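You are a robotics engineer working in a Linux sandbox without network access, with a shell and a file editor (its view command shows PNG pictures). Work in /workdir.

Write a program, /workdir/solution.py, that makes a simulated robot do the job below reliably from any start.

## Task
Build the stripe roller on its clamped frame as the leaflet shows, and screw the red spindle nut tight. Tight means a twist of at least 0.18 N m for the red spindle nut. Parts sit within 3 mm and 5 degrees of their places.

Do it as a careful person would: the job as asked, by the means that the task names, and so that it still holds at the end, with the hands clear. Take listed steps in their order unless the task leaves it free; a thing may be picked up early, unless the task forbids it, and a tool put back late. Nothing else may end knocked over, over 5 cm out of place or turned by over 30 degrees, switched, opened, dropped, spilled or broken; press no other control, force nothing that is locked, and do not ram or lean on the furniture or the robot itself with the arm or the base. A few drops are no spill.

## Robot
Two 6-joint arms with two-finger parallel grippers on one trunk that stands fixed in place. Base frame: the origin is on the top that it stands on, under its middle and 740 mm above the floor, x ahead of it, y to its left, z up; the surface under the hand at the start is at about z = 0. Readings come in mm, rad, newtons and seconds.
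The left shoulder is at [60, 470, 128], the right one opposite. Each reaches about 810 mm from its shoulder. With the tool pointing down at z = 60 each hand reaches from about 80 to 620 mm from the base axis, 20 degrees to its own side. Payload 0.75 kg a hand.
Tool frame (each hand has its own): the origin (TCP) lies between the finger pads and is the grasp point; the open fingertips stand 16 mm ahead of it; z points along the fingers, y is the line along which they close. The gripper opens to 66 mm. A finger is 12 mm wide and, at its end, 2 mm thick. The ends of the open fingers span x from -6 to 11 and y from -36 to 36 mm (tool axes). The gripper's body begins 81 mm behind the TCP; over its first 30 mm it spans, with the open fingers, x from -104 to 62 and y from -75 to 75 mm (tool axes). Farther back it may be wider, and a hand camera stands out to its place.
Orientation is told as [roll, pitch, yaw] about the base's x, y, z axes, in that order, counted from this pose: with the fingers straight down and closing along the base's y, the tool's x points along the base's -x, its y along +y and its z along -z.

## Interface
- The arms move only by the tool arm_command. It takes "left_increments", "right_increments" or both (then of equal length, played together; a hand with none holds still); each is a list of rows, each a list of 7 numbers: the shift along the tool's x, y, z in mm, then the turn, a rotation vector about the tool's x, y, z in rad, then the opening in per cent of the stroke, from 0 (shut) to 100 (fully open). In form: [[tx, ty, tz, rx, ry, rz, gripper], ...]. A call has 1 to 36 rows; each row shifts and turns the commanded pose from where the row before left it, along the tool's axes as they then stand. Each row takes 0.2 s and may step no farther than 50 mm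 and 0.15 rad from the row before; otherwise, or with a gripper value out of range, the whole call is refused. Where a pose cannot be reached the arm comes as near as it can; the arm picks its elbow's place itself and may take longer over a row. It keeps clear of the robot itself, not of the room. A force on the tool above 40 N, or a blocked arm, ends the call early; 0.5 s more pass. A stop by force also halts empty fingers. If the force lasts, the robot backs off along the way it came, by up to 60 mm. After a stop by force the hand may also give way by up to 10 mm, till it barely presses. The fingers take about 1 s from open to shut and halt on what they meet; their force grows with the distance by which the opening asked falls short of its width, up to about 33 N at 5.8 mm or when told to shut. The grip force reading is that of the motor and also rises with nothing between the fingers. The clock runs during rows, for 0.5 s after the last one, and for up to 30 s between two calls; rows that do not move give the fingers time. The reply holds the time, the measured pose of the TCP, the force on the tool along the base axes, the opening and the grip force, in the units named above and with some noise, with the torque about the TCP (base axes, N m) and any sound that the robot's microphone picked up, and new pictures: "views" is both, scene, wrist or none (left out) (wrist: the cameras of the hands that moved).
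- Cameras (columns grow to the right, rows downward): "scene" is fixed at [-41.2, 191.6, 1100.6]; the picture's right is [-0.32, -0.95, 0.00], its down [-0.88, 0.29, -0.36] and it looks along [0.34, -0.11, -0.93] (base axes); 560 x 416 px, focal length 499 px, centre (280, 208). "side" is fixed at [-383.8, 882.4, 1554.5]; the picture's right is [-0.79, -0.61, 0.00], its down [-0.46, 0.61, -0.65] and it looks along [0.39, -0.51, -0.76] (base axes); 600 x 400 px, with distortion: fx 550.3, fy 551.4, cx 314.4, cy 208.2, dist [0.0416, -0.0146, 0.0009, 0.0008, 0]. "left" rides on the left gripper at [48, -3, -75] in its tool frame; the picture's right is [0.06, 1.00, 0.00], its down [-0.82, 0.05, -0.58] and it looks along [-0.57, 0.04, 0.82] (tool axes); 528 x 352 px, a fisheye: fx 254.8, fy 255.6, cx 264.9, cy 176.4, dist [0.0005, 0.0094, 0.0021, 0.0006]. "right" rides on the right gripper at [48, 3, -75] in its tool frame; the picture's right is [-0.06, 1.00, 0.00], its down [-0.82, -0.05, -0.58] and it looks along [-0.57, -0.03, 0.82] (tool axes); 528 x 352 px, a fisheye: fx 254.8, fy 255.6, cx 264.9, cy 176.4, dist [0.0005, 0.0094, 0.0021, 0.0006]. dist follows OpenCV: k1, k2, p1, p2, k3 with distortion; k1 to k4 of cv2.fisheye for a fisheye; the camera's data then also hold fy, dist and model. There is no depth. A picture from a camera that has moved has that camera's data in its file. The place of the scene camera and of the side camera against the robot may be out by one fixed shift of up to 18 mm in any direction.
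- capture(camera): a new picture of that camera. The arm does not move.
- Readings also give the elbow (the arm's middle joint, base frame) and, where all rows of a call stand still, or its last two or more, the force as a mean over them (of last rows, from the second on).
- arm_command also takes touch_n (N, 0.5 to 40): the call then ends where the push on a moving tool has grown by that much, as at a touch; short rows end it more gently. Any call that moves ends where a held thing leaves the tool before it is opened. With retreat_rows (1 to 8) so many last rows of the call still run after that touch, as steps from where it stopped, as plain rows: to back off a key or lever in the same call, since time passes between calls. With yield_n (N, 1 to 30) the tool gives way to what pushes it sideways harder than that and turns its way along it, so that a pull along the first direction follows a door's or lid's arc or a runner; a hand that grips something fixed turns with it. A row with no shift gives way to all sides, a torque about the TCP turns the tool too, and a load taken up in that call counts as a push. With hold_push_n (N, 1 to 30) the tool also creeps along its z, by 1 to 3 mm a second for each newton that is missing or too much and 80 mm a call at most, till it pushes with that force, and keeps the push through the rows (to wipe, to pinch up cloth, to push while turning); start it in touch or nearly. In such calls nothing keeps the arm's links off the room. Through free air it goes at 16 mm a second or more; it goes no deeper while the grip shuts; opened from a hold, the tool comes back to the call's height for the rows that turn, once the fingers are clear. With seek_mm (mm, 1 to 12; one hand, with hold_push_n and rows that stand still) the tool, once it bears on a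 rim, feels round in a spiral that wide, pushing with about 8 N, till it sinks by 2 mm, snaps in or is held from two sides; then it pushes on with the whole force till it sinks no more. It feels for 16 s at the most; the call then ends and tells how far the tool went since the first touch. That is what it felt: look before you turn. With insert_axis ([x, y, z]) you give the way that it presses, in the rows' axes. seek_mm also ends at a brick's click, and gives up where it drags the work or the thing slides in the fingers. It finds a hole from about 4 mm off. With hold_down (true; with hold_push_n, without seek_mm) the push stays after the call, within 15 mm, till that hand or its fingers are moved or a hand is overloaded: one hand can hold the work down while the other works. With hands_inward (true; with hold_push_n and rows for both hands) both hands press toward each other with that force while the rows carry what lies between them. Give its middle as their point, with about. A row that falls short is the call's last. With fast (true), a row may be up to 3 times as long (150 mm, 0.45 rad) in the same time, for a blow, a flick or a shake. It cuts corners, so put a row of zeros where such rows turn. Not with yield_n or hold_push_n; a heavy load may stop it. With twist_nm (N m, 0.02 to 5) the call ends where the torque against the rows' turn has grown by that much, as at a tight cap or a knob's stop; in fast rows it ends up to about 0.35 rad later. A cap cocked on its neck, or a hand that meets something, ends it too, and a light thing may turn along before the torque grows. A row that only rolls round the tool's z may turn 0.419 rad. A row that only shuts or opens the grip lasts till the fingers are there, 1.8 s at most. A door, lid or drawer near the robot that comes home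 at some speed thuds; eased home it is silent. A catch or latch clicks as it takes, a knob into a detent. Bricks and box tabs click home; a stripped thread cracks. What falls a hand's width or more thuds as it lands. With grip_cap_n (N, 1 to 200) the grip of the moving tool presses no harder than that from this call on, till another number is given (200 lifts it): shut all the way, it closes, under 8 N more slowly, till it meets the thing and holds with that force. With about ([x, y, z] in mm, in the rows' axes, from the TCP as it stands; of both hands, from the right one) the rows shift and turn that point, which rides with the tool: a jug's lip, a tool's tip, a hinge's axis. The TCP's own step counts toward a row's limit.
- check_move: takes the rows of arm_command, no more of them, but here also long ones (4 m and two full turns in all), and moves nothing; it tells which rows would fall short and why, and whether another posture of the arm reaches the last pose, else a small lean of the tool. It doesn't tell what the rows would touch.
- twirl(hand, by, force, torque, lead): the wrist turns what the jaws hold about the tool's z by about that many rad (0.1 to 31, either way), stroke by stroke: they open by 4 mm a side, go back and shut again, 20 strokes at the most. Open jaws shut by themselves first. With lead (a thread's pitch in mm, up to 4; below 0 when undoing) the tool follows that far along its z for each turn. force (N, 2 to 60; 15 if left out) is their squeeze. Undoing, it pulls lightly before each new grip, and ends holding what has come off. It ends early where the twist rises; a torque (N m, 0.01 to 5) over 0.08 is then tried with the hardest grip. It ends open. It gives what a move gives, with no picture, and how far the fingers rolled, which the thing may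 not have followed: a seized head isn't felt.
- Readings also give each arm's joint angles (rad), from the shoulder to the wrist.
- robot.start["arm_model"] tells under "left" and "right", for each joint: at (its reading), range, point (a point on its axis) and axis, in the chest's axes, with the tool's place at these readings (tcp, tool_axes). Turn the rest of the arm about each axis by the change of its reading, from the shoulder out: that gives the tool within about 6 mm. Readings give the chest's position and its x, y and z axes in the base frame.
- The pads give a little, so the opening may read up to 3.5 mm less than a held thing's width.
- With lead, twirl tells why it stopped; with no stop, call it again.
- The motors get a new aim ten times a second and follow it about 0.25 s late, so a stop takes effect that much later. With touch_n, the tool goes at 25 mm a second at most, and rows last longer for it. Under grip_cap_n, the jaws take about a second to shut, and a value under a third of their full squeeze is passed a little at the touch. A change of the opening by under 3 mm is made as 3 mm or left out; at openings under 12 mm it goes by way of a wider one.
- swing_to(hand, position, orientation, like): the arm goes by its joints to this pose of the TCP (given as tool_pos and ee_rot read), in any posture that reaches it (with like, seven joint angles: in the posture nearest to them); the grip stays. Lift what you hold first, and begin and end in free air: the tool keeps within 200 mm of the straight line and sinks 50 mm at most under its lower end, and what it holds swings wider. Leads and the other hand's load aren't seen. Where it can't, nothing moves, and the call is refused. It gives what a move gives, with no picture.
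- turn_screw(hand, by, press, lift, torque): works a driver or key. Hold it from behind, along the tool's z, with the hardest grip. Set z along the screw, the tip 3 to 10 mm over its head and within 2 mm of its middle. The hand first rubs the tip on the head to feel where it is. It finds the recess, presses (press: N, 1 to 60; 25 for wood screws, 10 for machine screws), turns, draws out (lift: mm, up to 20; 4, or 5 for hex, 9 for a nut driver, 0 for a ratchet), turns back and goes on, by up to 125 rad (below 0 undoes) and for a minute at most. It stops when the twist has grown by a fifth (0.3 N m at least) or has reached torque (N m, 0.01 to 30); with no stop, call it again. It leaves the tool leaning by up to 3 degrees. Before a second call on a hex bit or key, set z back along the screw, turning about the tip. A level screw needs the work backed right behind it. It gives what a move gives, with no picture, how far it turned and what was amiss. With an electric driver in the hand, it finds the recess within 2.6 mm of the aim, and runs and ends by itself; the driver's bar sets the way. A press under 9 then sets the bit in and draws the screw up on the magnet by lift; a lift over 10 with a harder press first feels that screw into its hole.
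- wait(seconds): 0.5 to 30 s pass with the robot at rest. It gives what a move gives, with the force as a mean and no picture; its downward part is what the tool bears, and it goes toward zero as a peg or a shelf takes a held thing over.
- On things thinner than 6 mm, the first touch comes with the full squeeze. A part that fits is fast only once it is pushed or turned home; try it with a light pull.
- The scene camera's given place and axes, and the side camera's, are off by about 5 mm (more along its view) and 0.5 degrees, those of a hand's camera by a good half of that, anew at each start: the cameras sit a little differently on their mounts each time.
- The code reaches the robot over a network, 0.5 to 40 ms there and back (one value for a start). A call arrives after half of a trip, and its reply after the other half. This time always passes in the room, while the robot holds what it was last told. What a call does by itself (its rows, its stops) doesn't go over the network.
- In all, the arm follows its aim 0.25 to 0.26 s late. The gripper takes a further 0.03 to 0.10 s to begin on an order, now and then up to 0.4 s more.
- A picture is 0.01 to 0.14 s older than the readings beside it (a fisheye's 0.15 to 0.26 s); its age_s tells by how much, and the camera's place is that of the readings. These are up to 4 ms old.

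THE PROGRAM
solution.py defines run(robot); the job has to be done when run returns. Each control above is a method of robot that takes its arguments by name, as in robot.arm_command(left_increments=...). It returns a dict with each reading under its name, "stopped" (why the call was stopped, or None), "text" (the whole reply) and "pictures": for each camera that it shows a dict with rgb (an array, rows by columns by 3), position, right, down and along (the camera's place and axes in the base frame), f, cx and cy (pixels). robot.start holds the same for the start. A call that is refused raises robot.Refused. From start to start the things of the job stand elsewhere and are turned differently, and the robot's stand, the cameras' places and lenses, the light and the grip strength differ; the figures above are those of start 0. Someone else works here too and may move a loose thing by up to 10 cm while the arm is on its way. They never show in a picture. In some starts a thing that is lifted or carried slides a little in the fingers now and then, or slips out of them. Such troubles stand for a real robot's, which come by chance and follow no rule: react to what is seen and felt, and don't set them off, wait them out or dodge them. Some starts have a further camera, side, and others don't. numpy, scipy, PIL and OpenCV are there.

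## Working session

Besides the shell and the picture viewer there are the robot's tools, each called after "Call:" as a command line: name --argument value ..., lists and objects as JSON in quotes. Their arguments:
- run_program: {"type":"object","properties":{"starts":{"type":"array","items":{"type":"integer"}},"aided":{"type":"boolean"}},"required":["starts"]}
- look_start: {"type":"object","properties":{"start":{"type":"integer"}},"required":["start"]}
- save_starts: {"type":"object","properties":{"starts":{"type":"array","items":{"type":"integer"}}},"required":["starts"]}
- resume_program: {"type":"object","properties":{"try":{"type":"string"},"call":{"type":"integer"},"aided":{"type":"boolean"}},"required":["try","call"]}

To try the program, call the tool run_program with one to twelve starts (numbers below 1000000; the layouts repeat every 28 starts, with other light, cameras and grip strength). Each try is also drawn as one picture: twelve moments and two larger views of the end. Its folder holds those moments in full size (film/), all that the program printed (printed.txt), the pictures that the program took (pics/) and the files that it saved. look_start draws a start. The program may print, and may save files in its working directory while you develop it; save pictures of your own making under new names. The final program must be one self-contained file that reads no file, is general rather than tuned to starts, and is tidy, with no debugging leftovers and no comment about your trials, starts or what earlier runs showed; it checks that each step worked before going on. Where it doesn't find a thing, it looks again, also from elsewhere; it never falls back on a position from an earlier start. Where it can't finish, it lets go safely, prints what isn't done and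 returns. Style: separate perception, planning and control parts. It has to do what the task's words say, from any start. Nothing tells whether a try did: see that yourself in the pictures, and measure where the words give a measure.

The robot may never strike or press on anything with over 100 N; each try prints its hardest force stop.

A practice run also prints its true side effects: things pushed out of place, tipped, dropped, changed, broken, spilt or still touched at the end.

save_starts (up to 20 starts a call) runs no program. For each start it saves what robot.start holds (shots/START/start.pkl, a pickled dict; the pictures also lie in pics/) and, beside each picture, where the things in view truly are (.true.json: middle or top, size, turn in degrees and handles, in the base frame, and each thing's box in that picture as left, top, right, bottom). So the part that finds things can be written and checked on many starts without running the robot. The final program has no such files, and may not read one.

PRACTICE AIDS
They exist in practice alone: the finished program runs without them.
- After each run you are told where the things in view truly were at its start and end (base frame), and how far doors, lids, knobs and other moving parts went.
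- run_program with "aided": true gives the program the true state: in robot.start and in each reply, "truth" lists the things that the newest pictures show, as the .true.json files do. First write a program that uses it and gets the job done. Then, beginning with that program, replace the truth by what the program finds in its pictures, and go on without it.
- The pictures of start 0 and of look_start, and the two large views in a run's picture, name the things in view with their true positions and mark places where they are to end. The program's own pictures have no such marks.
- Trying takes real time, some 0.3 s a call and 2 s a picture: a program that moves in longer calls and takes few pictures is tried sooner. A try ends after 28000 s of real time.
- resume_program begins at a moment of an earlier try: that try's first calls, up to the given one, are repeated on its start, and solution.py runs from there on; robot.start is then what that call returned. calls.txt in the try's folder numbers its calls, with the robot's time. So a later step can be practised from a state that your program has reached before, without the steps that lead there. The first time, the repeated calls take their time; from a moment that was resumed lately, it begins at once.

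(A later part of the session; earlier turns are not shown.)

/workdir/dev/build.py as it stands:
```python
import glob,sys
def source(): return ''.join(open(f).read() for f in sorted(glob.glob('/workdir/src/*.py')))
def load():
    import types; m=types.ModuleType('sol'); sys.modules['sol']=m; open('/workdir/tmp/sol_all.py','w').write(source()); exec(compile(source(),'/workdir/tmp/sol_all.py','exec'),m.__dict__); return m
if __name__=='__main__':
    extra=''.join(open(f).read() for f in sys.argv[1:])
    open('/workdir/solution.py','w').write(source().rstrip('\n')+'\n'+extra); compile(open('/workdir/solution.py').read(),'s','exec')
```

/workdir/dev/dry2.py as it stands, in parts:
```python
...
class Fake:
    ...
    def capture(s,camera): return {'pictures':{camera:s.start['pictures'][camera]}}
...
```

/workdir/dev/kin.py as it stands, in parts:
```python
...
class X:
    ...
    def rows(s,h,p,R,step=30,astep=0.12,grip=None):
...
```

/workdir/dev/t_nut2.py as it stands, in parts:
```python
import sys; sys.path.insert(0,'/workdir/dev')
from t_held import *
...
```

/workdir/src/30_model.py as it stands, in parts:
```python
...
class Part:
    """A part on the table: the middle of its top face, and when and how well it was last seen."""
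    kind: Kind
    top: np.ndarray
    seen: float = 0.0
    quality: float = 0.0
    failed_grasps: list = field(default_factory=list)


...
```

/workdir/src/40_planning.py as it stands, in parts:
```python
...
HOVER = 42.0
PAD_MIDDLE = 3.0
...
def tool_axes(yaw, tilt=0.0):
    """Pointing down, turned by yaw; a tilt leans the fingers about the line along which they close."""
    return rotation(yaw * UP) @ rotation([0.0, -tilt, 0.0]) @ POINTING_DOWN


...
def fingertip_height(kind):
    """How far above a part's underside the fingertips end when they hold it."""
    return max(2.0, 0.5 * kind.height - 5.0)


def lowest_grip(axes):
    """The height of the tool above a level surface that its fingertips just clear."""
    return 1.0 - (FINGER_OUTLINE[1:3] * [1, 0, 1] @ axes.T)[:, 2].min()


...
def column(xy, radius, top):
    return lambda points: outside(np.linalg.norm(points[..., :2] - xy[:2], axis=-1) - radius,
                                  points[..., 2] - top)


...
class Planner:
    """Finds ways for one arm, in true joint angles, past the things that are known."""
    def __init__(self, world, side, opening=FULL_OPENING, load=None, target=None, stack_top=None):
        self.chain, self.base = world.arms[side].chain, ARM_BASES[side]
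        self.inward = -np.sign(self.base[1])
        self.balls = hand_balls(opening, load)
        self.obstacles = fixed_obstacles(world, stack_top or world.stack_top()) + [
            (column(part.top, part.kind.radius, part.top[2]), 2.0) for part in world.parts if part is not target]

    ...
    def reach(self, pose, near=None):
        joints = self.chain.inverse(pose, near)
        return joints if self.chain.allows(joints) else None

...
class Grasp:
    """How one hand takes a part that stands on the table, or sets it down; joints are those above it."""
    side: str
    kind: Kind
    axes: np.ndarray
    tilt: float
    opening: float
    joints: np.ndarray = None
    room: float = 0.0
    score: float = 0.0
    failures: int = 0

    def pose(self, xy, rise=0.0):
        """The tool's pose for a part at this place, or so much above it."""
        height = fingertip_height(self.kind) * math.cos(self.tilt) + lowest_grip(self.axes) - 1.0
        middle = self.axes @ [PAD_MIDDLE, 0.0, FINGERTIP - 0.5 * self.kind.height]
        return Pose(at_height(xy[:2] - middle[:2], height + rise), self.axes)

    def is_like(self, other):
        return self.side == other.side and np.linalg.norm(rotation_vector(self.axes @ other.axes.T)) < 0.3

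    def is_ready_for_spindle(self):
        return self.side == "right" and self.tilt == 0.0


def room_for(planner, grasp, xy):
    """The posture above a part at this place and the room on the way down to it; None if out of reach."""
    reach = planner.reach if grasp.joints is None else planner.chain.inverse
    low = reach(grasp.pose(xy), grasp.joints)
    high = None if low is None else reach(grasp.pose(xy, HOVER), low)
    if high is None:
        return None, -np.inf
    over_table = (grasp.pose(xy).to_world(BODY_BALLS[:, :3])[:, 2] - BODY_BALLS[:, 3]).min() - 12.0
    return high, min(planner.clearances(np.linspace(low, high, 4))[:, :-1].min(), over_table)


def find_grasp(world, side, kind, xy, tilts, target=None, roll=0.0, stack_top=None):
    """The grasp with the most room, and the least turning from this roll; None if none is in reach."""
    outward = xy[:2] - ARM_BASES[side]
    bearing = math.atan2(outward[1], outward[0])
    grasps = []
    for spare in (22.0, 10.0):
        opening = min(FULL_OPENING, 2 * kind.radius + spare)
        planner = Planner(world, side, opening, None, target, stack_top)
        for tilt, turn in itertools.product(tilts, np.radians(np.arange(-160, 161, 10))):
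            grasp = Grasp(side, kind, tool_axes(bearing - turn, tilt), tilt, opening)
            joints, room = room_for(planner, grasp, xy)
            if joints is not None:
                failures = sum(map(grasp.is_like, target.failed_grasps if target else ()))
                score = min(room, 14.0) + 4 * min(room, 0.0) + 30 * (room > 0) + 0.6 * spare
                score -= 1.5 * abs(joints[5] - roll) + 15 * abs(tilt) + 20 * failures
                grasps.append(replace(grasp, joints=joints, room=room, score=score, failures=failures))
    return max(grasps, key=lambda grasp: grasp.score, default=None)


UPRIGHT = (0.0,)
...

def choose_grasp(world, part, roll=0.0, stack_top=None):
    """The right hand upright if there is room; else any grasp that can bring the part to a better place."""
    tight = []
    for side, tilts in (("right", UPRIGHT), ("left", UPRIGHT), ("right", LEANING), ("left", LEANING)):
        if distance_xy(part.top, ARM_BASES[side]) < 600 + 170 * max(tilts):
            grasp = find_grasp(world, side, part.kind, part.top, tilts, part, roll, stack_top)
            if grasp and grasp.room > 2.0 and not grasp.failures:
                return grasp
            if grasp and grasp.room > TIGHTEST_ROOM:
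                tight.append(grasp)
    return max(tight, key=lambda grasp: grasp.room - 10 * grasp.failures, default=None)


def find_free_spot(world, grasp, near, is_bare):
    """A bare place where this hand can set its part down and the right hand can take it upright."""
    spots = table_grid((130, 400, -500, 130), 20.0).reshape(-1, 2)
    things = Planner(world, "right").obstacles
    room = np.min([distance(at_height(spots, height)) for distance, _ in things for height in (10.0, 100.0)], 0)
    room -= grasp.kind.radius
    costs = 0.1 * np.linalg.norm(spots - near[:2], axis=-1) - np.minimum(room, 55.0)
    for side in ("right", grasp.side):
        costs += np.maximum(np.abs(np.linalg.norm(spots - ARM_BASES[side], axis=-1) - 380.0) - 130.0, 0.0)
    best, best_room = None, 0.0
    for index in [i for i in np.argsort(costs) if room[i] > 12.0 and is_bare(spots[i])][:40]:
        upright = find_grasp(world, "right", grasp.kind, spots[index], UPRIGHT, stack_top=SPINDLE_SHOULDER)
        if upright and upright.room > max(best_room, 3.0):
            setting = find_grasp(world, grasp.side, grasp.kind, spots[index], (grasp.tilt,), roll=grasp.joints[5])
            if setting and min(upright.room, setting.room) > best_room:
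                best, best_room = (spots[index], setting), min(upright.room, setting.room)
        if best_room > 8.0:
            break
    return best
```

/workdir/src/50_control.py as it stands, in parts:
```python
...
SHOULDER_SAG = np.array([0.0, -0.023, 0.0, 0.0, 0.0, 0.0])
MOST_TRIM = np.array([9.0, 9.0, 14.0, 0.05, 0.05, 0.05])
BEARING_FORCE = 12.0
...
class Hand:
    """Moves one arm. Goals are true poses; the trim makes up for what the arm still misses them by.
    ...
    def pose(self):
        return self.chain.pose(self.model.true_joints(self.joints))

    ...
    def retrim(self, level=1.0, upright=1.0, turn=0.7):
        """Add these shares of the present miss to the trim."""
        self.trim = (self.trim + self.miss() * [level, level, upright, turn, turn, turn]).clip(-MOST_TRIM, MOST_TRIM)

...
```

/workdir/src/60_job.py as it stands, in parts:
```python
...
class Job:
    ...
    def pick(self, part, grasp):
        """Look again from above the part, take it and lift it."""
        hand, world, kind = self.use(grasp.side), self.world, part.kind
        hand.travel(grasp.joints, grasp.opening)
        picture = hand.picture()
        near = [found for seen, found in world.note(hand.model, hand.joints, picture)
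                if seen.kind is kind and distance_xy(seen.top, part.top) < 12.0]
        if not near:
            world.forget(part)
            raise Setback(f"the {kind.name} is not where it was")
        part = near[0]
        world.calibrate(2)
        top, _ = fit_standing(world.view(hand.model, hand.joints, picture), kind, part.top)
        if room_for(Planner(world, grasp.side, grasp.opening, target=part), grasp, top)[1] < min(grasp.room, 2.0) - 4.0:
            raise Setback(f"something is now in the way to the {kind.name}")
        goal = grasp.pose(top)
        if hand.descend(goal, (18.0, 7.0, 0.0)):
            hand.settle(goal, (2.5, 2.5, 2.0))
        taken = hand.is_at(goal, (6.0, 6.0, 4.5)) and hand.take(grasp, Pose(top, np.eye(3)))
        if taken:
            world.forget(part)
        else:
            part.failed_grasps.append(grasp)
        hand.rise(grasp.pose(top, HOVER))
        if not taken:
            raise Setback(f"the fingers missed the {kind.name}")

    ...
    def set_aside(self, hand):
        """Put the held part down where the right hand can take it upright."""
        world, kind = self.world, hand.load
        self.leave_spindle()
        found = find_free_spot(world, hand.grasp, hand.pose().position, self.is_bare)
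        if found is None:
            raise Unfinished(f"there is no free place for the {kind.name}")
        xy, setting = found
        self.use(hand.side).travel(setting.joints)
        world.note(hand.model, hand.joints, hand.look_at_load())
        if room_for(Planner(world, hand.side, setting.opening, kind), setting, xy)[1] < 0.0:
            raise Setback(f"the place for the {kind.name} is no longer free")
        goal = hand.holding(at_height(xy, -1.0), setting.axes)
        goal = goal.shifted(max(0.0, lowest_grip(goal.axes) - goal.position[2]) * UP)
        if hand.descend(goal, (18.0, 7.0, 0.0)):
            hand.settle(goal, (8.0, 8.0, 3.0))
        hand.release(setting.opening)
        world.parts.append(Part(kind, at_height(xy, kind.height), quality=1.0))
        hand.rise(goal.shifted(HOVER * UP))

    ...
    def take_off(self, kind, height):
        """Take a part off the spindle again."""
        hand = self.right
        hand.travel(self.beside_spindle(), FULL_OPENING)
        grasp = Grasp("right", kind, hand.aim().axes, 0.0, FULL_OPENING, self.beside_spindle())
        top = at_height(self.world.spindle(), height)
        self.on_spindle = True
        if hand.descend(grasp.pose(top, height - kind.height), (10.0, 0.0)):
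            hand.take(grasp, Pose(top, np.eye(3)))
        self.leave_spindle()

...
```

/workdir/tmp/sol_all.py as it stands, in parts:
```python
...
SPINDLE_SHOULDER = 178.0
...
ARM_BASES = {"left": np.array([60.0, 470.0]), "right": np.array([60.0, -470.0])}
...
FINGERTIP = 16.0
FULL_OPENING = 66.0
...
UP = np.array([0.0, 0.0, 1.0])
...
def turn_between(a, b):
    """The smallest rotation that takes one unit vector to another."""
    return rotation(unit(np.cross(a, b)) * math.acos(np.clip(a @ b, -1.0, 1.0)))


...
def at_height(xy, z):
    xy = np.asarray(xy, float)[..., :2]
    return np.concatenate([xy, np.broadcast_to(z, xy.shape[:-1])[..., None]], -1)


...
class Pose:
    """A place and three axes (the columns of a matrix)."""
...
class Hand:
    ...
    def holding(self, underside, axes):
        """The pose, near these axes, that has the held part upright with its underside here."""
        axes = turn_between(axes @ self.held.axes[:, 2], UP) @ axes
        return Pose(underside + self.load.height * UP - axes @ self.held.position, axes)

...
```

View /workdir/runs/021_start107/film.png

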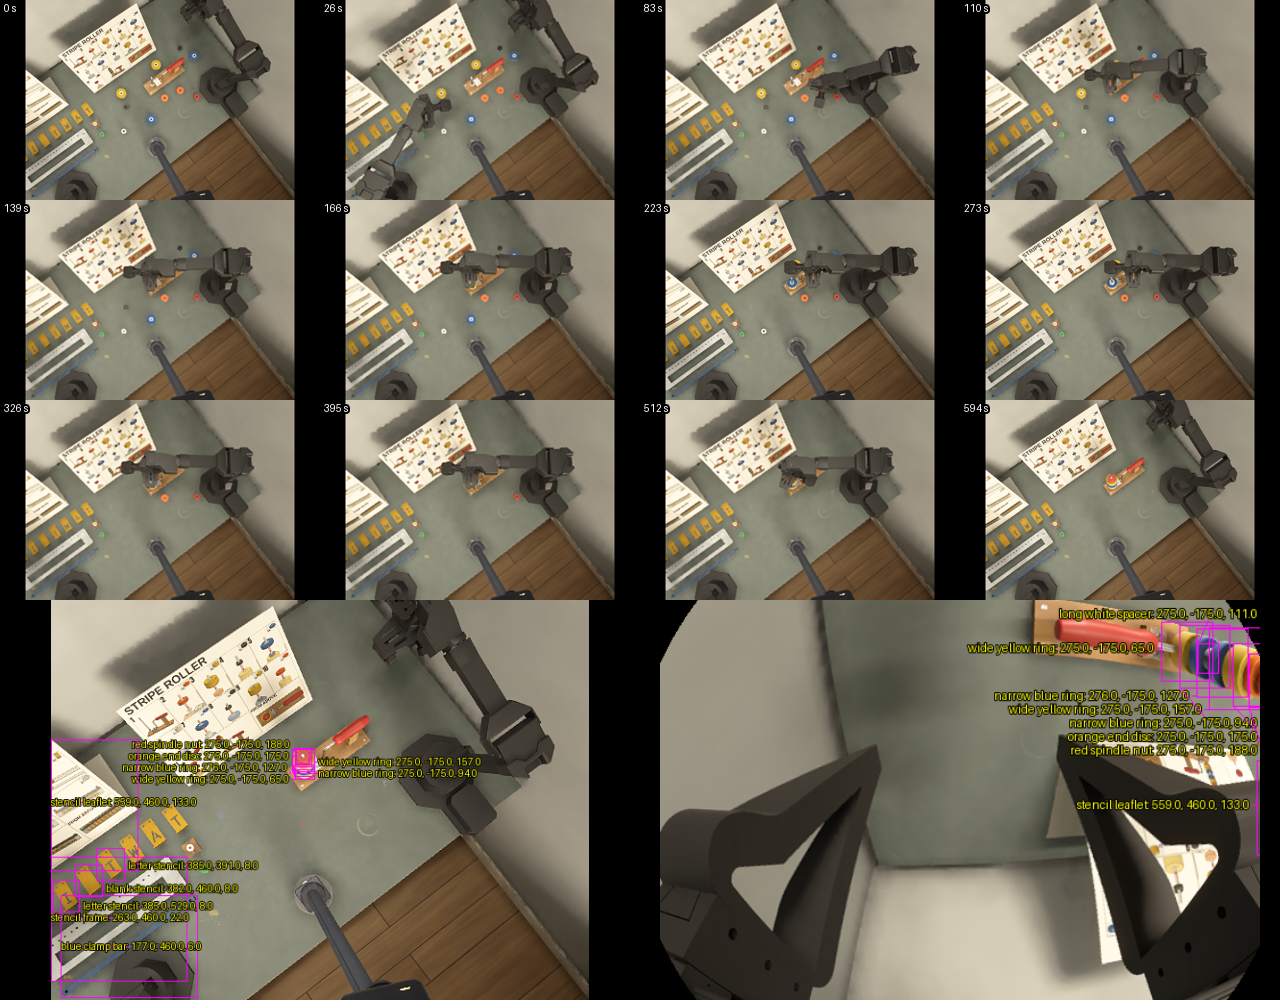

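```bash
cd /workdir && cat > dev/drop.py <<'E'

# ======== practice: let go of the load on purpose
import random as _rd
_CUR = []
_old_play = Hand._play
def _play(self, *a, **k):
    _CUR[:] = [self]
    return _old_play(self, *a, **k)
Hand._play = _play
DROP_P, DROP_MAX, DROP_LOW = 0.25, 3, 0.0
class _Dropper:
    def __init__(s, robot):
        s.r = robot; s.Refused = robot.Refused; s.start = robot.start; s.n = 0
        s.rng = _rd.Random(int(robot.start['pictures']['scene']['rgb'].sum()))
    def __getattr__(s, name): return getattr(s.r, name)
    def arm_command(s, **kw):
        h = _CUR[0]; key = h.side + '_increments'; rows = kw[key]
        moving = [i for i, r in enumerate(rows) if any(r[:6])]
        if not (h.load and moving and s.n < DROP_MAX and h.pose().position[2] > DROP_LOW and s.rng.random() < DROP_P * min(1, len(moving) / 8)):
            return s.r.arm_command(**kw)
        s.n += 1; k = s.rng.choice(moving); wide = min(100, (2 * h.load.radius + 7) / 0.66)
        new = rows[:k + 1] + [r[:6] + [wide] for r in rows[k + 1:k + 3]] + [[0.0] * 6 + [wide]] * 2
        r = s.r.arm_command(**{**kw, key: new[:36]})
        print('DROP', h.load.name, 'at', r[h.side + '_tool_pos'], 't', r['t'], _sys._getframe(4).f_code.co_name, _sys._getframe(5).f_code.co_name)
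        r = s.r.arm_command(**{key: [[0.0] * 7] * 3})
        t = s.r.capture(camera='scene').get('truth') or []
        t = t['things'] if isinstance(t, dict) else t
        print('TRUTH', [{k: v for k, v in x.items() if k not in ('box', 'name')} for x in t if x['name'] == h.load.name])
        r['stopped'] = 'the held thing left the tool'
        return r
_logged_run = run
def run(robot): _logged_run(_Dropper(robot))
E
python3 - <<'E'
import sys; sys.path.insert(0,'/workdir/dev'); from ed import *
sub('src/50_control.py',("MOST_TRIM = np.array([9.0, 9.0, 14.0, 0.05, 0.05, 0.05])","TRIM_RANGE = np.array([[-9.0, -9.0, -14.0, -0.05, -0.05, -0.05], [9.0, 9.0, 20.0, 0.05, 0.05, 0.05]])"),(".clip(-MOST_TRIM, MOST_TRIM)",".clip(*TRIM_RANGE)"))
E
python3 dev/build.py dev/wrap.py dev/drop.py; python3 -c "
import json;print(json.dumps(json.load(open('/workdir/shots/0/pics/000_scene.true.json'))['things'][:3]))"; nproc
```

```text
[{"name": "orange end disc", "centre": [384.0, 147.0, 5.0], "size": [40.0, 40.0, 10.0], "yaw": 12.0, "tilt": 0, "foot_top_z": [0.0, 10.0], "box": [231, 198, 248, 216]}, {"name": "wide yellow ring", "centre": [428.0, -276.0, 13.0], "size": [53.0, 53.0, 26.0], "yaw": -86.0, "tilt": 0, "foot_top_z": [0.0, 26.0], "box": [388, 128, 412, 151]}, {"name": "short black spacer", "centre": [202.0, -114.0, 5.0], "size": [26.0, 26.0, 10.0], "yaw": -140.0, "tilt": 0, "foot_top_z": [0.0, 10.0], "box": [366, 238, 378, 250]}]
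2
```

Call:
run_program --starts '[0,2,6,9,13,17]' --aided true

```text
start 0: the program ran to its end; ended at 737 s after 403 calls; force stops 0; side effects: none; picture: runs/022_start0/film.png
truly, at the start (base frame, mm): orange end disc middle [384.0, 147.0, 5.0], turned 12.0 degrees; wide yellow ring middle [428.0, -276.0, 13.0], turned -86.0 degrees; short black spacer middle [202.0, -114.0, 5.0], turned -140.0 degrees; narrow blue ring middle [428.0, -29.0, 7.0], turned -15.0 degrees; long white spacer middle [212.0, -18.0, 10.0], turned 162.0 degrees; narrow blue ring middle [434.0, -179.0, 7.0], turned -40.0 degrees; short black spacer middle [293.0, -45.0, 5.0], turned 87.0 degrees; wide yellow ring middle [264.0, 147.0, 13.0], turned 6.0 degrees; orange end disc middle [192.0, -232.0, 5.0], turned -55.0 degrees; red spindle nut middle [94.0, -46.0, 8.0], turned -84.0 degrees; stencil frame middle [313.0, 510.0, 22.0], turned -90.0 degrees; blue clamp bar middle [227.0, 510.0, 6.0], turned -90.0 degrees; blank stencil middle [432.0, 510.0, 8.0], turned -89.0 degrees; letter stencil middle [435.0, 441.0, 8.0], turned -88.0 degrees; letter stencil middle [432.0, 372.0, 8.0], turned -92.0 degrees; letter stencil middle [435.0, 579.0, 8.0], turned -92.0 degrees
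truly, at the end (base frame, mm): orange end disc middle [325.0, -125.0, 47.0], turned -22.0 degrees; wide yellow ring middle [325.0, -125.0, 65.0], turned -78.0 degrees; short black spacer middle [325.0, -125.0, 139.0], turned -140.0 degrees; narrow blue ring middle [325.0, -125.0, 127.0], turned -13.0 degrees; long white spacer middle [325.0, -125.0, 111.0], turned 144.0 degrees; narrow blue ring middle [326.0, -125.0, 94.0], turned -35.0 degrees; short black spacer middle [325.0, -125.0, 83.0], turned 75.0 degrees; wide yellow ring middle [326.0, -125.0, 157.0], turned -32.0 degrees; orange end disc middle [325.0, -125.0, 175.0], turned -54.0 degrees; red spindle nut middle [325.0, -125.0, 188.0], turned -149.0 degrees; stencil frame middle [313.0, 510.0, 22.0], turned -90.0 degrees; blue clamp bar middle [227.0, 510.0, 6.0], turned -90.0 degrees; blank stencil middle [432.0, 510.0, 8.0], turned -89.0 degrees; letter stencil middle [435.0, 441.0, 8.0], turned -88.0 degrees; letter stencil middle [432.0, 372.0, 8.0], turned -92.0 degrees; letter stencil middle [435.0, 579.0, 8.0], turned -92.0 degrees
DROP orange end disc at [305.7, -137.5, 244.9] t 119.1 travel enter
TRUTH [{'centre': [384.0, 147.0, 5.0], 'size': [40.0, 40.0, 10.0], 'yaw': 12.0, 'tilt': 0, 'foot_top_z': [0.0, 10.0]}, {'centre': [273.0, -154.0, 12.0], 'size': [40.0, 40.0, 10.0], 'yaw': -57.0, 'tilt': 20, 'foot_top_z': [-3.0, 26.0]}]
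Trying again: the orange end disc slipped out of the fingers
DROP orange end disc at [186.1, 44.0, 56.7] t 153.5 travel set_aside
TRUTH [{'centre': [256.0, 69.0, 5.0], 'size': [40.0, 40.0, 10.0], 'yaw': -10.0, 'tilt': 0, 'foot_top_z': [0.0, 10.0]}, {'centre': [273.0, -154.0, 12.0], 'size': [40.0, 40.0, 10.0], 'yaw': -57.0, 'tilt': 20, 'foot_top_z': [-3.0, 26.0]}]
Trying again: the orange end disc slipped out of the fingers
DROP wide yellow ring at [429.2, -275.3, 66.5] t 226.2 slide g
TRUTH [{'centre': [429.0, -276.0, 13.0], 'size': [53.0, 53.0, 26.0], 'yaw': -87.0, 'tilt': 0, 'foot_top_z': [0.0, 26.0]}, {'centre': [264.0, 147.0, 13.0], 'size': [53.0, 53.0, 26.0], 'yaw': 6.0, 'tilt': 0, 'foot_top_z': [0.0, 26.0]}]
Trying again: the wide yellow ring slipped out of the fingers
    wind_nut wound 0.32 idle 0.06
    run_nut_down wound in 8 strokes
real 1188 cpu 90

start 2: the program ran to its end; ended at 701 s after 357 calls; force stops 0; side effects: none; picture: runs/022_start2/film.png
truly, at the start (base frame, mm): orange end disc middle [435.0, -11.0, 5.0], turned -86.0 degrees; wide yellow ring middle [63.0, -106.0, 13.0], turned -110.0 degrees; short black spacer middle [435.0, -360.0, 5.0], turned 174.0 degrees; narrow blue ring middle [254.0, -261.0, 7.0], turned -156.0 degrees; long white spacer middle [323.0, 56.0, 10.0], turned 59.0 degrees; narrow blue ring middle [148.0, -268.0, 7.0], turned -52.0 degrees; short black spacer middle [416.0, -258.0, 5.0], turned -149.0 degrees; wide yellow ring middle [422.0, -111.0, 13.0], turned -132.0 degrees; orange end disc middle [263.0, -395.0, 5.0], turned 110.0 degrees; red spindle nut middle [308.0, -494.0, 8.0], turned -118.0 degrees; stencil frame middle [313.0, 510.0, 22.0], turned -90.0 degrees; blue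 clamp bar middle [227.0, 510.0, 6.0], turned -90.0 degrees; blank stencil middle [432.0, 510.0, 8.0], turned -89.0 degrees; letter stencil middle [435.0, 441.0, 8.0], turned -88.0 degrees; letter stencil middle [432.0, 372.0, 8.0], turned -92.0 degrees; letter stencil middle [435.0, 579.0, 8.0], turned -92.0 degrees
truly, at the end (base frame, mm): orange end disc middle [325.0, -125.0, 175.0], turned -93.0 degrees; wide yellow ring middle [325.0, -125.0, 157.0], turned -127.0 degrees; short black spacer middle [325.0, -124.0, 83.0], turned -114.0 degrees; narrow blue ring middle [325.0, -125.0, 127.0], turned -161.0 degrees; long white spacer middle [325.0, -125.0, 111.0], turned 9.0 degrees; narrow blue ring middle [325.0, -125.0, 94.0], turned -69.0 degrees; short black spacer middle [325.0, -125.0, 139.0], turned -127.0 degrees; wide yellow ring middle [325.0, -125.0, 65.0], turned -123.0 degrees; orange end disc middle [325.0, -125.0, 47.0], turned -118.0 degrees; red spindle nut middle [325.0, -125.0, 188.0], turned 79.0 degrees; stencil frame middle [313.0, 510.0, 22.0], turned -90.0 degrees; blue clamp bar middle [227.0, 510.0, 6.0], turned -90.0 degrees; letter stencil middle [435.0, 441.0, 8.0], turned -88.0 degrees; blank stencil middle [432.0, 510.0, 8.0], turned -89.0 degrees; letter stencil middle [432.0, 372.0, 8.0], turned -92.0 degrees; letter stencil middle [435.0, 579.0, 8.0], turned -92.0 degrees
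DROP orange end disc at [325.8, -121.0, 180.6] t 114.8 slide g
TRUTH [{'centre': [435.0, -11.0, 5.0], 'size': [40.0, 40.0, 10.0], 'yaw': -86.0, 'tilt': 0, 'foot_top_z': [0.0, 10.0]}, {'centre': [325.0, -125.0, 47.0], 'size': [40.0, 40.0, 10.0], 'yaw': -117.0, 'tilt': 0, 'foot_top_z': [42.0, 52.0]}]
Trying again: the orange end disc slipped out of the fingers
DROP wide yellow ring at [324.8, -120.9, 215.7] t 146.5 slide g
TRUTH [{'centre': [63.0, -106.0, 13.0], 'size': [53.0, 53.0, 26.0], 'yaw': -110.0, 'tilt': 0, 'foot_top_z': [0.0, 26.0]}, {'centre': [325.0, -125.0, 65.0], 'size': [53.0, 53.0, 26.0], 'yaw': -122.0, 'tilt': 0, 'foot_top_z': [52.0, 78.0]}]
Trying again: the wide yellow ring slipped out of the fingers
DROP short black spacer at [438.1, -360.3, 64.5] t 168.4 slide g
TRUTH [{'centre': [435.0, -362.0, 5.0], 'size': [26.0, 26.0, 10.0], 'yaw': 169.0, 'tilt': 0, 'foot_top_z': [0.0, 10.0]}, {'centre': [416.0, -258.0, 5.0], 'size': [26.0, 26.0, 10.0], 'yaw': -149.0, 'tilt': 0, 'foot_top_z': [0.0, 10.0]}]
Trying again: the short black spacer slipped out of the fingers
    wind_nut wound 0.48 idle 0.05
    run_nut_down wound in 8 strokes
real 1236 cpu 88

start 6: the program ran to its end; ended at 646 s after 352 calls; force stops 0; side effects: none; picture: runs/022_start6/film.png
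truly, at the start (base frame, mm): orange end disc middle [186.0, -158.0, 5.0], turned 110.0 degrees; wide yellow ring middle [440.0, -198.0, 13.0], turned 174.0 degrees; short black spacer middle [166.0, -243.0, 5.0], turned 84.0 degrees; narrow blue ring middle [389.0, 110.0, 7.0], turned -121.0 degrees; long white spacer middle [244.0, -207.0, 10.0], turned -26.0 degrees; narrow blue ring middle [138.0, -54.0, 7.0], turned -22.0 degrees; short black spacer middle [481.0, 108.0, 5.0], turned -175.0 degrees; wide yellow ring middle [425.0, -298.0, 13.0], turned 85.0 degrees; orange end disc middle [274.0, -410.0, 5.0], turned 156.0 degrees; red spindle nut middle [375.0, 11.0, 8.0], turned -134.0 degrees; stencil frame middle [313.0, 460.0, 22.0], turned -90.0 degrees; blue clamp bar middle [227.0, 460.0, 6.0], turned -90.0 degrees; blank stencil middle [432.0, 460.0, 8.0], turned -89.0 degrees; letter stencil middle [435.0, 529.0, 8.0], turned -92.0 degrees; letter stencil middle [435.0, 391.0, 8.0], turned -88.0 degrees; letter stencil middle [432.0, 598.0, 8.0], turned -88.0 degrees
truly, at the end (base frame, mm): orange end disc middle [325.0, -175.0, 47.0], turned 100.0 degrees; wide yellow ring middle [325.0, -175.0, 157.0], turned -72.0 degrees; short black spacer middle [325.0, -175.0, 83.0], turned 48.0 degrees; narrow blue ring middle [325.0, -175.0, 127.0], turned -163.0 degrees; long white spacer middle [325.0, -175.0, 111.0], turned -145.0 degrees; narrow blue ring middle [325.0, -175.0, 94.0], turned -53.0 degrees; short black spacer middle [325.0, -175.0, 139.0], turned 141.0 degrees; wide yellow ring middle [325.0, -174.0, 65.0], turned 93.0 degrees; orange end disc middle [325.0, -175.0, 175.0], turned 176.0 degrees; red spindle nut middle [325.0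, -175.0, 188.0], turned 70.0 degrees; stencil frame middle [313.0, 460.0, 22.0], turned -90.0 degrees; blue clamp bar middle [227.0, 460.0, 6.0], turned -90.0 degrees; blank stencil middle [432.0, 460.0, 8.0], turned -89.0 degrees; letter stencil middle [435.0, 529.0, 8.0], turned -92.0 degrees; letter stencil middle [435.0, 391.0, 8.0], turned -88.0 degrees; letter stencil middle [432.0, 598.0, 8.0], turned -88.0 degrees
DROP orange end disc at [326.3, -174.2, 125.6] t 112.0 slide g
TRUTH [{'centre': [325.0, -175.0, 47.0], 'size': [40.0, 40.0, 10.0], 'yaw': 100.0, 'tilt': 0, 'foot_top_z': [42.0, 52.0]}, {'centre': [274.0, -410.0, 5.0], 'size': [40.0, 40.0, 10.0], 'yaw': 156.0, 'tilt': 0, 'foot_top_z': [0.0, 10.0]}]
Trying again: the orange end disc slipped out of the fingers
Trying again: the wide yellow ring is not where it was
DROP wide yellow ring at [324.2, -175.0, 239.1] t 142.3 slide g
TRUTH [{'centre': [440.0, -198.0, 13.0], 'size': [53.0, 53.0, 26.0], 'yaw': 174.0, 'tilt': 0, 'foot_top_z': [0.0, 26.0]}, {'centre': [325.0, -175.0, 65.0], 'size': [53.0, 53.0, 26.0], 'yaw': 93.0, 'tilt': 0, 'foot_top_z': [52.0, 78.0]}]
Trying again: the wide yellow ring slipped out of the fingers
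DROP short black spacer at [325.7, -172.7, 218.6] t 170.6 slide g
TRUTH [{'centre': [325.0, -175.0, 83.0], 'size': [26.0, 26.0, 10.0], 'yaw': 48.0, 'tilt': 0, 'foot_top_z': [78.0, 88.0]}, {'centre': [481.0, 108.0, 5.0], 'size': [26.0, 26.0, 10.0], 'yaw': -175.0, 'tilt': 0, 'foot_top_z': [0.0, 10.0]}]
Trying again: the short black spacer slipped out of the fingers
    wind_nut wound 0.37 idle 0.04
    run_nut_down wound in 8 strokes
real 1059 cpu 80

start 9: the program ran to its end; ended at 931 s after 462 calls; force stops 0; side effects: none; picture: runs/022_start9/film.png
truly, at the start (base frame, mm): orange end disc middle [234.0, 8.0, 5.0], turned -1.0 degrees; wide yellow ring middle [112.0, -67.0, 13.0], turned 74.0 degrees; short black spacer middle [341.0, -409.0, 5.0], turned -13.0 degrees; narrow blue ring middle [481.0, 128.0, 7.0], turned 55.0 degrees; long white spacer middle [176.0, 56.0, 10.0], turned 115.0 degrees; narrow blue ring middle [160.0, -274.0, 7.0], turned 149.0 degrees; short black spacer middle [407.0, -60.0, 5.0], turned 169.0 degrees; wide yellow ring middle [431.0, -224.0, 13.0], turned 59.0 degrees; orange end disc middle [193.0, -126.0, 5.0], turned 153.0 degrees; red spindle nut middle [277.0, -393.0, 8.0], turned 40.0 degrees; stencil frame middle [313.0, 510.0, 22.0], turned -90.0 degrees; blue clamp bar middle [227.0, 510.0, 6.0], turned -90.0 degrees; blank stencil middle [432.0, 510.0, 8.0], turned -89.0 degrees; letter stencil middle [435.0, 441.0, 8.0], turned -88.0 degrees; letter stencil middle [432.0, 372.0, 8.0], turned -92.0 degrees; letter stencil middle [435.0, 579.0, 8.0], turned -92.0 degrees
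truly, at the end (base frame, mm): orange end disc middle [379.0, 236.0, 20.0], turned 59.0 degrees; wide yellow ring middle [325.0, -125.0, 157.0], turned 41.0 degrees; short black spacer middle [325.0, -124.0, 139.0], turned 89.0 degrees; narrow blue ring middle [325.0, -124.0, 127.0], turned 21.0 degrees; long white spacer middle [325.0, -125.0, 111.0], turned 92.0 degrees; narrow blue ring middle [325.0, -125.0, 94.0], turned 135.0 degrees; short black spacer middle [325.0, -125.0, 83.0], turned 158.0 degrees; wide yellow ring middle [325.0, -125.0, 65.0], turned 79.0 degrees; orange end disc middle [325.0, -125.0, 47.0], turned 132.0 degrees; red spindle nut middle [277.0, -393.0, 8.0], turned 40.0 degrees; stencil frame middle [313.0, 510.0, 22.0], turned -90.0 degrees; blue clamp bar middle [227.0, 510.0, 6.0], turned -90.0 degrees; blank stencil middle [432.0, 510.0, 8.0], turned -89.0 degrees; letter stencil middle [435.0, 441.0, 8.0], turned -88.0 degrees; letter stencil middle [432.0, 372.0, 8.0], turned -92.0 degrees; letter stencil middle [435.0, 579.0, 8.0], turned -92.0 degrees
DROP orange end disc at [321.8, -121.1, 254.1] t 97.2 travel enter
TRUTH [{'centre': [379.0, 236.0, 20.0], 'size': [40.0, 40.0, 10.0], 'yaw': 59.0, 'tilt': 90, 'foot_top_z': [-2.0, 42.0]}, {'centre': [193.0, -126.0, 5.0], 'size': [40.0, 40.0, 10.0], 'yaw': 153.0, 'tilt': 0, 'foot_top_z': [0.0, 10.0]}]
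Trying again: the orange end disc slipped out of the fingers
DROP wide yellow ring at [322.4, -118.9, 129.0] t 230.0 slide g
TRUTH [{'centre': [110.0, -67.0, 13.0], 'size': [53.0, 53.0, 26.0], 'yaw': 74.0, 'tilt': 0, 'foot_top_z': [0.0, 26.0]}, {'centre': [325.0, -125.0, 65.0], 'size': [53.0, 53.0, 26.0], 'yaw': 79.0, 'tilt': 0, 'foot_top_z': [52.0, 78.0]}]
Trying again: the wide yellow ring slipped out of the fingers
DROP narrow blue ring at [321.7, -118.8, 230.6] t 294.3 slide g
TRUTH [{'centre': [481.0, 128.0, 7.0], 'size': [53.0, 53.0, 13.0], 'yaw': 55.0, 'tilt': 0, 'foot_top_z': [0.0, 13.0]}, {'centre': [325.0, -125.0, 95.0], 'size': [53.0, 53.0, 13.0], 'yaw': 135.0, 'tilt': 0, 'foot_top_z': [88.0, 101.0]}]
Trying again: the narrow blue ring slipped out of the fingers
Trying again: no orange end disc is found within reach
Trying again: no orange end disc is found within reach
Trying again: no orange end disc is found within reach
Trying again: no orange end disc is found within reach
Trying again: no orange end disc is found within reach
Trying again: no orange end disc is found within reach
Trying again: no orange end disc is found within reach
Trying again: no orange end disc is found within reach
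Stopped because no orange end disc is found within reach. Not done: mount the orange end disc, mount the red spindle nut, screw the nut tight.
real 1455 cpu 170

start 13: the program ran to its end; ended at 753 s after 397 calls; force stops 0; side effects: none; picture: runs/022_start13/film.png
truly, at the start (base frame, mm): orange end disc middle [428.0, -12.0, 5.0], turned 176.0 degrees; wide yellow ring middle [437.0, 146.0, 13.0], turned -123.0 degrees; short black spacer middle [154.0, -303.0, 5.0], turned 135.0 degrees; narrow blue ring middle [323.0, -2.0, 7.0], turned -46.0 degrees; long white spacer middle [189.0, -241.0, 10.0], turned -135.0 degrees; narrow blue ring middle [229.0, -103.0, 7.0], turned 34.0 degrees; short black spacer middle [115.0, 15.0, 5.0], turned 178.0 degrees; wide yellow ring middle [75.0, -163.0, 13.0], turned 2.0 degrees; orange end disc middle [373.0, -448.0, 5.0], turned 5.0 degrees; red spindle nut middle [414.0, -270.0, 8.0], turned -41.0 degrees; stencil frame middle [313.0, 510.0, 22.0], turned -90.0 degrees; blue clamp bar middle [227.0, 510.0, 6.0], turned -90.0 degrees; blank stencil middle [432.0, 510.0, 8.0], turned -89.0 degrees; letter stencil middle [435.0, 441.0, 8.0], turned -88.0 degrees; letter stencil middle [432.0, 372.0, 8.0], turned -92.0 degrees; letter stencil middle [435.0, 579.0, 8.0], turned -92.0 degrees
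truly, at the end (base frame, mm): orange end disc middle [325.0, -125.0, 47.0], turned -177.0 degrees; wide yellow ring middle [325.0, -125.0, 157.0], turned 165.0 degrees; short black spacer middle [325.0, -125.0, 139.0], turned 127.0 degrees; narrow blue ring middle [325.0, -125.0, 94.0], turned -54.0 degrees; long white spacer middle [325.0, -125.0, 111.0], turned -142.0 degrees; narrow blue ring middle [325.0, -125.0, 127.0], turned -49.0 degrees; short black spacer middle [325.0, -125.0, 83.0], turned -165.0 degrees; wide yellow ring middle [325.0, -125.0, 65.0], turned -29.0 degrees; orange end disc middle [325.0, -125.0, 175.0], turned 100.0 degrees; red spindle nut middle [325.0, -125.0, 188.0], turned 169.0 degrees; stencil frame middle [313.0, 510.0, 22.0], turned -90.0 degrees; blue clamp bar middle [227.0, 510.0, 6.0], turned -90.0 degrees; letter stencil middle [435.0, 441.0, 8.0], turned -88.0 degrees; blank stencil middle [432.0, 510.0, 8.0], turned -89.0 degrees; letter stencil middle [432.0, 372.0, 8.0], turned -92.0 degrees; letter stencil middle [435.0, 579.0, 8.0], turned -92.0 degrees
DROP orange end disc at [324.9, -125.3, 253.9] t 102.5 travel enter
TRUTH [{'centre': [428.0, -12.0, 5.0], 'size': [40.0, 40.0, 10.0], 'yaw': 176.0, 'tilt': 0, 'foot_top_z': [0.0, 10.0]}, {'centre': [487.0, -186.0, 5.0], 'size': [40.0, 40.0, 10.0], 'yaw': -146.0, 'tilt': 180, 'foot_top_z': [0.0, 10.0]}]
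Trying again: the orange end disc slipped out of the fingers
DROP orange end disc at [220.7, -7.3, 36.1] t 138.8 slide g
TRUTH [{'centre': [212.0, 1.0, 5.0], 'size': [40.0, 40.0, 10.0], 'yaw': -161.0, 'tilt': 0, 'foot_top_z': [0.0, 10.0]}, {'centre': [487.0, -186.0, 5.0], 'size': [40.0, 40.0, 10.0], 'yaw': -146.0, 'tilt': 180, 'foot_top_z': [0.0, 10.0]}]
Trying again: the orange end disc slipped out of the fingers
DROP orange end disc at [392.7, -404.6, 57.0] t 180.8 travel set_aside
TRUTH [{'centre': [212.0, 1.0, 5.0], 'size': [40.0, 40.0, 10.0], 'yaw': -161.0, 'tilt': 0, 'foot_top_z': [0.0, 10.0]}, {'centre': [390.0, -408.0, 5.0], 'size': [40.0, 40.0, 10.0], 'yaw': 48.0, 'tilt': 180, 'foot_top_z': [0.0, 10.0]}]
Trying again: the orange end disc slipped out of the fingers
Trying again: the orange end disc is not where it was
    wind_nut wound 0.39 idle 0.05
    run_nut_down wound in 8 strokes
real 1231 cpu 100

start 17: the program ran to its end; ended at 721 s after 396 calls; force stops 0; side effects: none; picture: runs/022_start17/film.png
truly, at the start (base frame, mm): orange end disc middle [378.0, 143.0, 5.0], turned -22.0 degrees; wide yellow ring middle [277.0, 20.0, 13.0], turned 150.0 degrees; short black spacer middle [364.0, -429.0, 5.0], turned -113.0 degrees; narrow blue ring middle [151.0, -143.0, 7.0], turned 107.0 degrees; long white spacer middle [395.0, -36.0, 10.0], turned -144.0 degrees; narrow blue ring middle [408.0, 71.0, 7.0], turned -82.0 degrees; short black spacer middle [312.0, 119.0, 5.0], turned -71.0 degrees; wide yellow ring middle [184.0, -27.0, 13.0], turned 62.0 degrees; orange end disc middle [412.0, -125.0, 5.0], turned -114.0 degrees; red spindle nut middle [208.0, 94.0, 8.0], turned 54.0 degrees; letter stencil middle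 [435.0, 441.0, 8.0], turned -88.0 degrees; stencil leaflet middle [609.0, 510.0, 133.0], turned -90.0 degrees; blank stencil middle [432.0, 510.0, 8.0], turned -89.0 degrees; stencil frame middle [313.0, 510.0, 22.0], turned -90.0 degrees; letter stencil middle [432.0, 372.0, 8.0], turned -92.0 degrees; letter stencil middle [435.0, 579.0, 8.0], turned -92.0 degrees
truly, at the end (base frame, mm): orange end disc middle [325.0, -125.0, 175.0], turned -101.0 degrees; wide yellow ring middle [325.0, -125.0, 65.0], turned 133.0 degrees; short black spacer middle [325.0, -125.0, 83.0], turned -55.0 degrees; narrow blue ring middle [325.0, -125.0, 94.0], turned 87.0 degrees; long white spacer middle [325.0, -125.0, 111.0], turned -145.0 degrees; narrow blue ring middle [325.0, -125.0, 127.0], turned -112.0 degrees; short black spacer middle [325.0, -125.0, 139.0], turned -53.0 degrees; wide yellow ring middle [324.0, -125.0, 157.0], turned 42.0 degrees; orange end disc middle [325.0, -125.0, 47.0], turned 152.0 degrees; red spindle nut middle [325.0, -125.0, 188.0], turned -25.0 degrees; stencil frame middle [313.0, 510.0, 22.0], turned -90.0 degrees; blue clamp bar middle [227.0, 510.0, 6.0], turned -90.0 degrees; blank stencil middle [432.0, 510.0, 8.0], turned -89.0 degrees; letter stencil middle [435.0, 441.0, 8.0], turned -88.0 degrees; letter stencil middle [432.0, 372.0, 8.0], turned -92.0 degrees; letter stencil middle [435.0, 579.0, 8.0], turned -92.0 degrees
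DROP orange end disc at [325.7, -112.6, 201.3] t 108.3 slide g
TRUTH [{'centre': [378.0, 143.0, 5.0], 'size': [40.0, 40.0, 10.0], 'yaw': -22.0, 'tilt': 0, 'foot_top_z': [0.0, 10.0]}, {'centre': [325.0, -125.0, 47.0], 'size': [40.0, 40.0, 10.0], 'yaw': 152.0, 'tilt': 0, 'foot_top_z': [42.0, 52.0]}]
Trying again: the orange end disc slipped out of the fingers
DROP narrow blue ring at [148.2, -128.8, 192.6] t 200.0 travel enter
TRUTH [{'centre': [158.0, -141.0, 7.0], 'size': [53.0, 53.0, 13.0], 'yaw': 115.0, 'tilt': 0, 'foot_top_z': [0.0, 13.0]}, {'centre': [408.0, 71.0, 7.0], 'size': [53.0, 53.0, 13.0], 'yaw': -82.0, 'tilt': 0, 'foot_top_z': [0.0, 13.0]}]
Trying again: the narrow blue ring slipped out of the fingers
DROP narrow blue ring at [153.0, -124.8, 66.9] t 228.7 slide g
TRUTH [{'centre': [165.0, -143.0, 7.0], 'size': [53.0, 53.0, 13.0], 'yaw': 113.0, 'tilt': 0, 'foot_top_z': [0.0, 13.0]}, {'centre': [408.0, 71.0, 7.0], 'size': [53.0, 53.0, 13.0], 'yaw': -82.0, 'tilt': 0, 'foot_top_z': [0.0, 13.0]}]
Trying again: the narrow blue ring slipped out of the fingers
    wind_nut wound 0.32 idle 0.05
    run_nut_down wound in 8 strokes
real 1174 cpu 82
```

```bash
cd /workdir && grep -l -i "crack" runs/02*/trace.txt; grep -ho "'[a-z ]*sound[a-z ]*': [^}]*" runs/021*/trace.txt | sort | uniq -c | head; grep -ho "{'[a-z ]*':" runs/021*/trace.txt | sort | uniq -c; cp -r src tmp/src_022; python3 - <<'E'
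import sys; sys.path.insert(0,'/workdir/dev'); from ed import *
sub('src/30_model.py',('''    """A part on the table: the middle of its top face, and when and how well it was last seen."""
    kind: Kind
    top: np.ndarray
    seen: float = 0.0
    quality: float = 0.0
    failed_grasps: list = field(default_factory=list)
''','''    """A loose part: the middle of its top face, and when and how well it was last seen.

    One that has fallen askew has an axis; top is then where that face would be, were it upright about its middle.
    """
    kind: Kind
    top: np.ndarray
    seen: float = 0.0
    quality: float = 0.0
    axis: np.ndarray = None
    failed_grasps: list = field(default_factory=list)

    def face(self):
        """The pose of its top face."""
        axis = UP if self.axis is None else self.axis
        return Pose(self.top + 0.5 * self.kind.height * (axis - UP), turn_between(UP, axis))

    def highest(self):
        face = self.face()
        return face.position[2] + self.kind.radius * np.linalg.norm(face.axes[:2, 2])
'''))
sub('src/40_planning.py',("(column(part.top, part.kind.radius, part.top[2]), 2.0)","(column(part.top, part.kind.radius, part.highest()), 2.0)"),
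('''    """How one hand takes a part that stands on the table, or sets it down; joints are those above it."""''','''    """How one hand takes a part or sets it down. tilt is against the part's axis; joints are those above it."""'''),
('''    def pose(self, xy, rise=0.0):
        """The tool's pose for a part at this place, or so much above it."""
        height = fingertip_height(self.kind) * math.cos(self.tilt) + lowest_grip(self.axes) - 1.0
        middle = self.axes @ [PAD_MIDDLE, 0.0, FINGERTIP - 0.5 * self.kind.height]
        return Pose(at_height(xy[:2] - middle[:2], height + rise), self.axes)
''','''    def pose(self, top, rise=0.0):
        """The tool's pose for a part with its top here, or so much above it."""
        height = fingertip_height(self.kind) * math.cos(self.tilt) + lowest_grip(self.axes) - 1.0
        middle = self.axes @ [PAD_MIDDLE, 0.0, FINGERTIP - 0.5 * self.kind.height]
        return Pose(at_height(top - middle, top[2] - self.kind.height + height + rise), self.axes)
'''),
('''def room_for(planner, grasp, xy):
    """The posture above a part at this place and the room on the way down to it; None if out of reach."""''','''def room_for(planner, grasp, top):
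    """The posture above a part with its top here and the room on the way down to it; None if out of reach."""'''),
("low = reach(grasp.pose(xy), grasp.joints)","low = reach(grasp.pose(top), grasp.joints)"),
("reach(grasp.pose(xy, HOVER), low)","reach(grasp.pose(top, HOVER), low)"),
("over_table = (grasp.pose(xy).to_world","over_table = (grasp.pose(top).to_world"),
('''def find_grasp(world, side, kind, xy, tilts, target=None, roll=0.0, stack_top=None):
    """The grasp with the most room, and the least turning from this roll; None if none is in reach."""
    outward = xy[:2] - ARM_BASES[side]
    bearing = math.atan2(outward[1], outward[0])
    grasps = []
    for spare in (22.0, 10.0):
        opening = min(FULL_OPENING, 2 * kind.radius + spare)
        planner = Planner(world, side, opening, None, target, stack_top)
        for tilt, turn in itertools.product(tilts, np.radians(np.arange(-160, 161, 10))):
            grasp = Grasp(side, kind, tool_axes(bearing - turn, tilt), tilt, opening)
            joints, room = room_for(planner, grasp, xy)
            if joints is not None:
                failures = sum(map(grasp.is_like, target.failed_grasps if target else ()))
''','''def grasp_axes(part, side, tilt):
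    """The ways to hold the tool at this tilt against a part's axis, with the fingers closing on a level line."""
    face = part.face().axes
    if face[2, 2] > math.cos(0.12):
        outward = part.top[:2] - ARM_BASES[side]
        bearing = math.atan2(outward[1], outward[0])
        return [tool_axes(bearing - turn, tilt) for turn in np.radians(np.arange(-160, 161, 10))]
    lean = math.atan2(face[1, 2], face[0, 2])
    return [face @ tool_axes(yaw, tilt) for yaw in (lean, lean + np.pi)]


def find_grasp(world, side, part, tilts, roll=0.0, stack_top=None):
    """The grasp with the most room, and the least turning from this roll; None if none is in reach."""
    grasps = []
    for spare, tilt in itertools.product((22.0, 10.0), tilts):
        opening = min(FULL_OPENING, 2 * part.kind.radius + spare)
        planner = Planner(world, side, opening, None, part, stack_top)
        for axes in grasp_axes(part, side, tilt):
            grasp = Grasp(side, part.kind, axes, tilt, opening)
            joints, room = room_for(planner, grasp, part.top)
            if joints is not None:
                failures = sum(map(grasp.is_like, part.failed_grasps))
'''),
("grasp = find_grasp(world, side, part.kind, part.top, tilts, part, roll, stack_top)","grasp = find_grasp(world, side, part, tilts, stack_top=stack_top)"),
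("def choose_grasp(world, part, roll=0.0, stack_top=None):","def choose_grasp(world, part, stack_top=None):"),
('''    """A bare place where this hand can set its part down and the right hand can take it upright."""''','''    """The part at a bare place where the right hand can take it upright, and the grasp to set it down there."""'''),
('''        upright = find_grasp(world, "right", grasp.kind, spots[index], UPRIGHT, stack_top=SPINDLE_SHOULDER)''','''        part = Part(grasp.kind, at_height(spots[index], grasp.kind.height), quality=1.0)
        upright = find_grasp(world, "right", part, UPRIGHT, stack_top=SPINDLE_SHOULDER)'''),
("setting = find_grasp(world, grasp.side, grasp.kind, spots[index], (grasp.tilt,), roll=grasp.joints[5])","setting = find_grasp(world, grasp.side, part, (grasp.tilt,), roll=grasp.joints[5])"),
("best, best_room = (spots[index], setting),","best, best_room = (part, setting),"))
sub('src/60_job.py',("        xy, setting = found\n","        part, setting = found\n"),
("setting, xy)[1] < 0.0","setting, part.top)[1] < 0.0"),
("hand.holding(at_height(xy, -1.0), setting.axes)","hand.holding(at_height(part.top, -1.0), setting.axes)"),
("world.parts.append(Part(kind, at_height(xy, kind.height), quality=1.0))","world.parts.append(part)"),
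("grasp.pose(top, height - kind.height)","grasp.pose(top)"))
E
grep -n "choose_grasp\|find_grasp\|room_for" src/*.py dev/*.py | cut -c1-170
```

```text
src/40_planning.py:235:def room_for(planner, grasp, top):
src/40_planning.py:257:def find_grasp(world, side, part, tilts, roll=0.0, stack_top=None):
src/40_planning.py:265:            joints, room = room_for(planner, grasp, part.top)
src/40_planning.py:279:def choose_grasp(world, part, stack_top=None):
src/40_planning.py:284:            grasp = find_grasp(world, side, part, tilts, stack_top=stack_top)
src/40_planning.py:304:        upright = find_grasp(world, "right", part, UPRIGHT, stack_top=SPINDLE_SHOULDER)
src/40_planning.py:306:            setting = find_grasp(world, grasp.side, part, (grasp.tilt,), roll=grasp.joints[5])
src/60_job.py:147:        choices = [(part, choose_grasp(self.world, part)) for part in self.world.parts_of(kind)]
src/60_job.py:167:        if room_for(Planner(world, grasp.side, grasp.opening, target=part), grasp, top)[1] < min(grasp.room, 2.0) - 4.0:
src/60_job.py:194:        if room_for(Planner(world, hand.side, setting.opening, kind), setting, part.top)[1] < 0.0:
src/60_job.py:215:                later = choose_grasp(self.world, part, stack_top=SPINDLE_SHOULDER)
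src/60_job.py:216:                now = choose_grasp(self.world, part) if not later or later.room < 6.0 else None
dev/t_plan.py:23:        gs=[(S.choose_grasp(w,p),p) for p in c]
```

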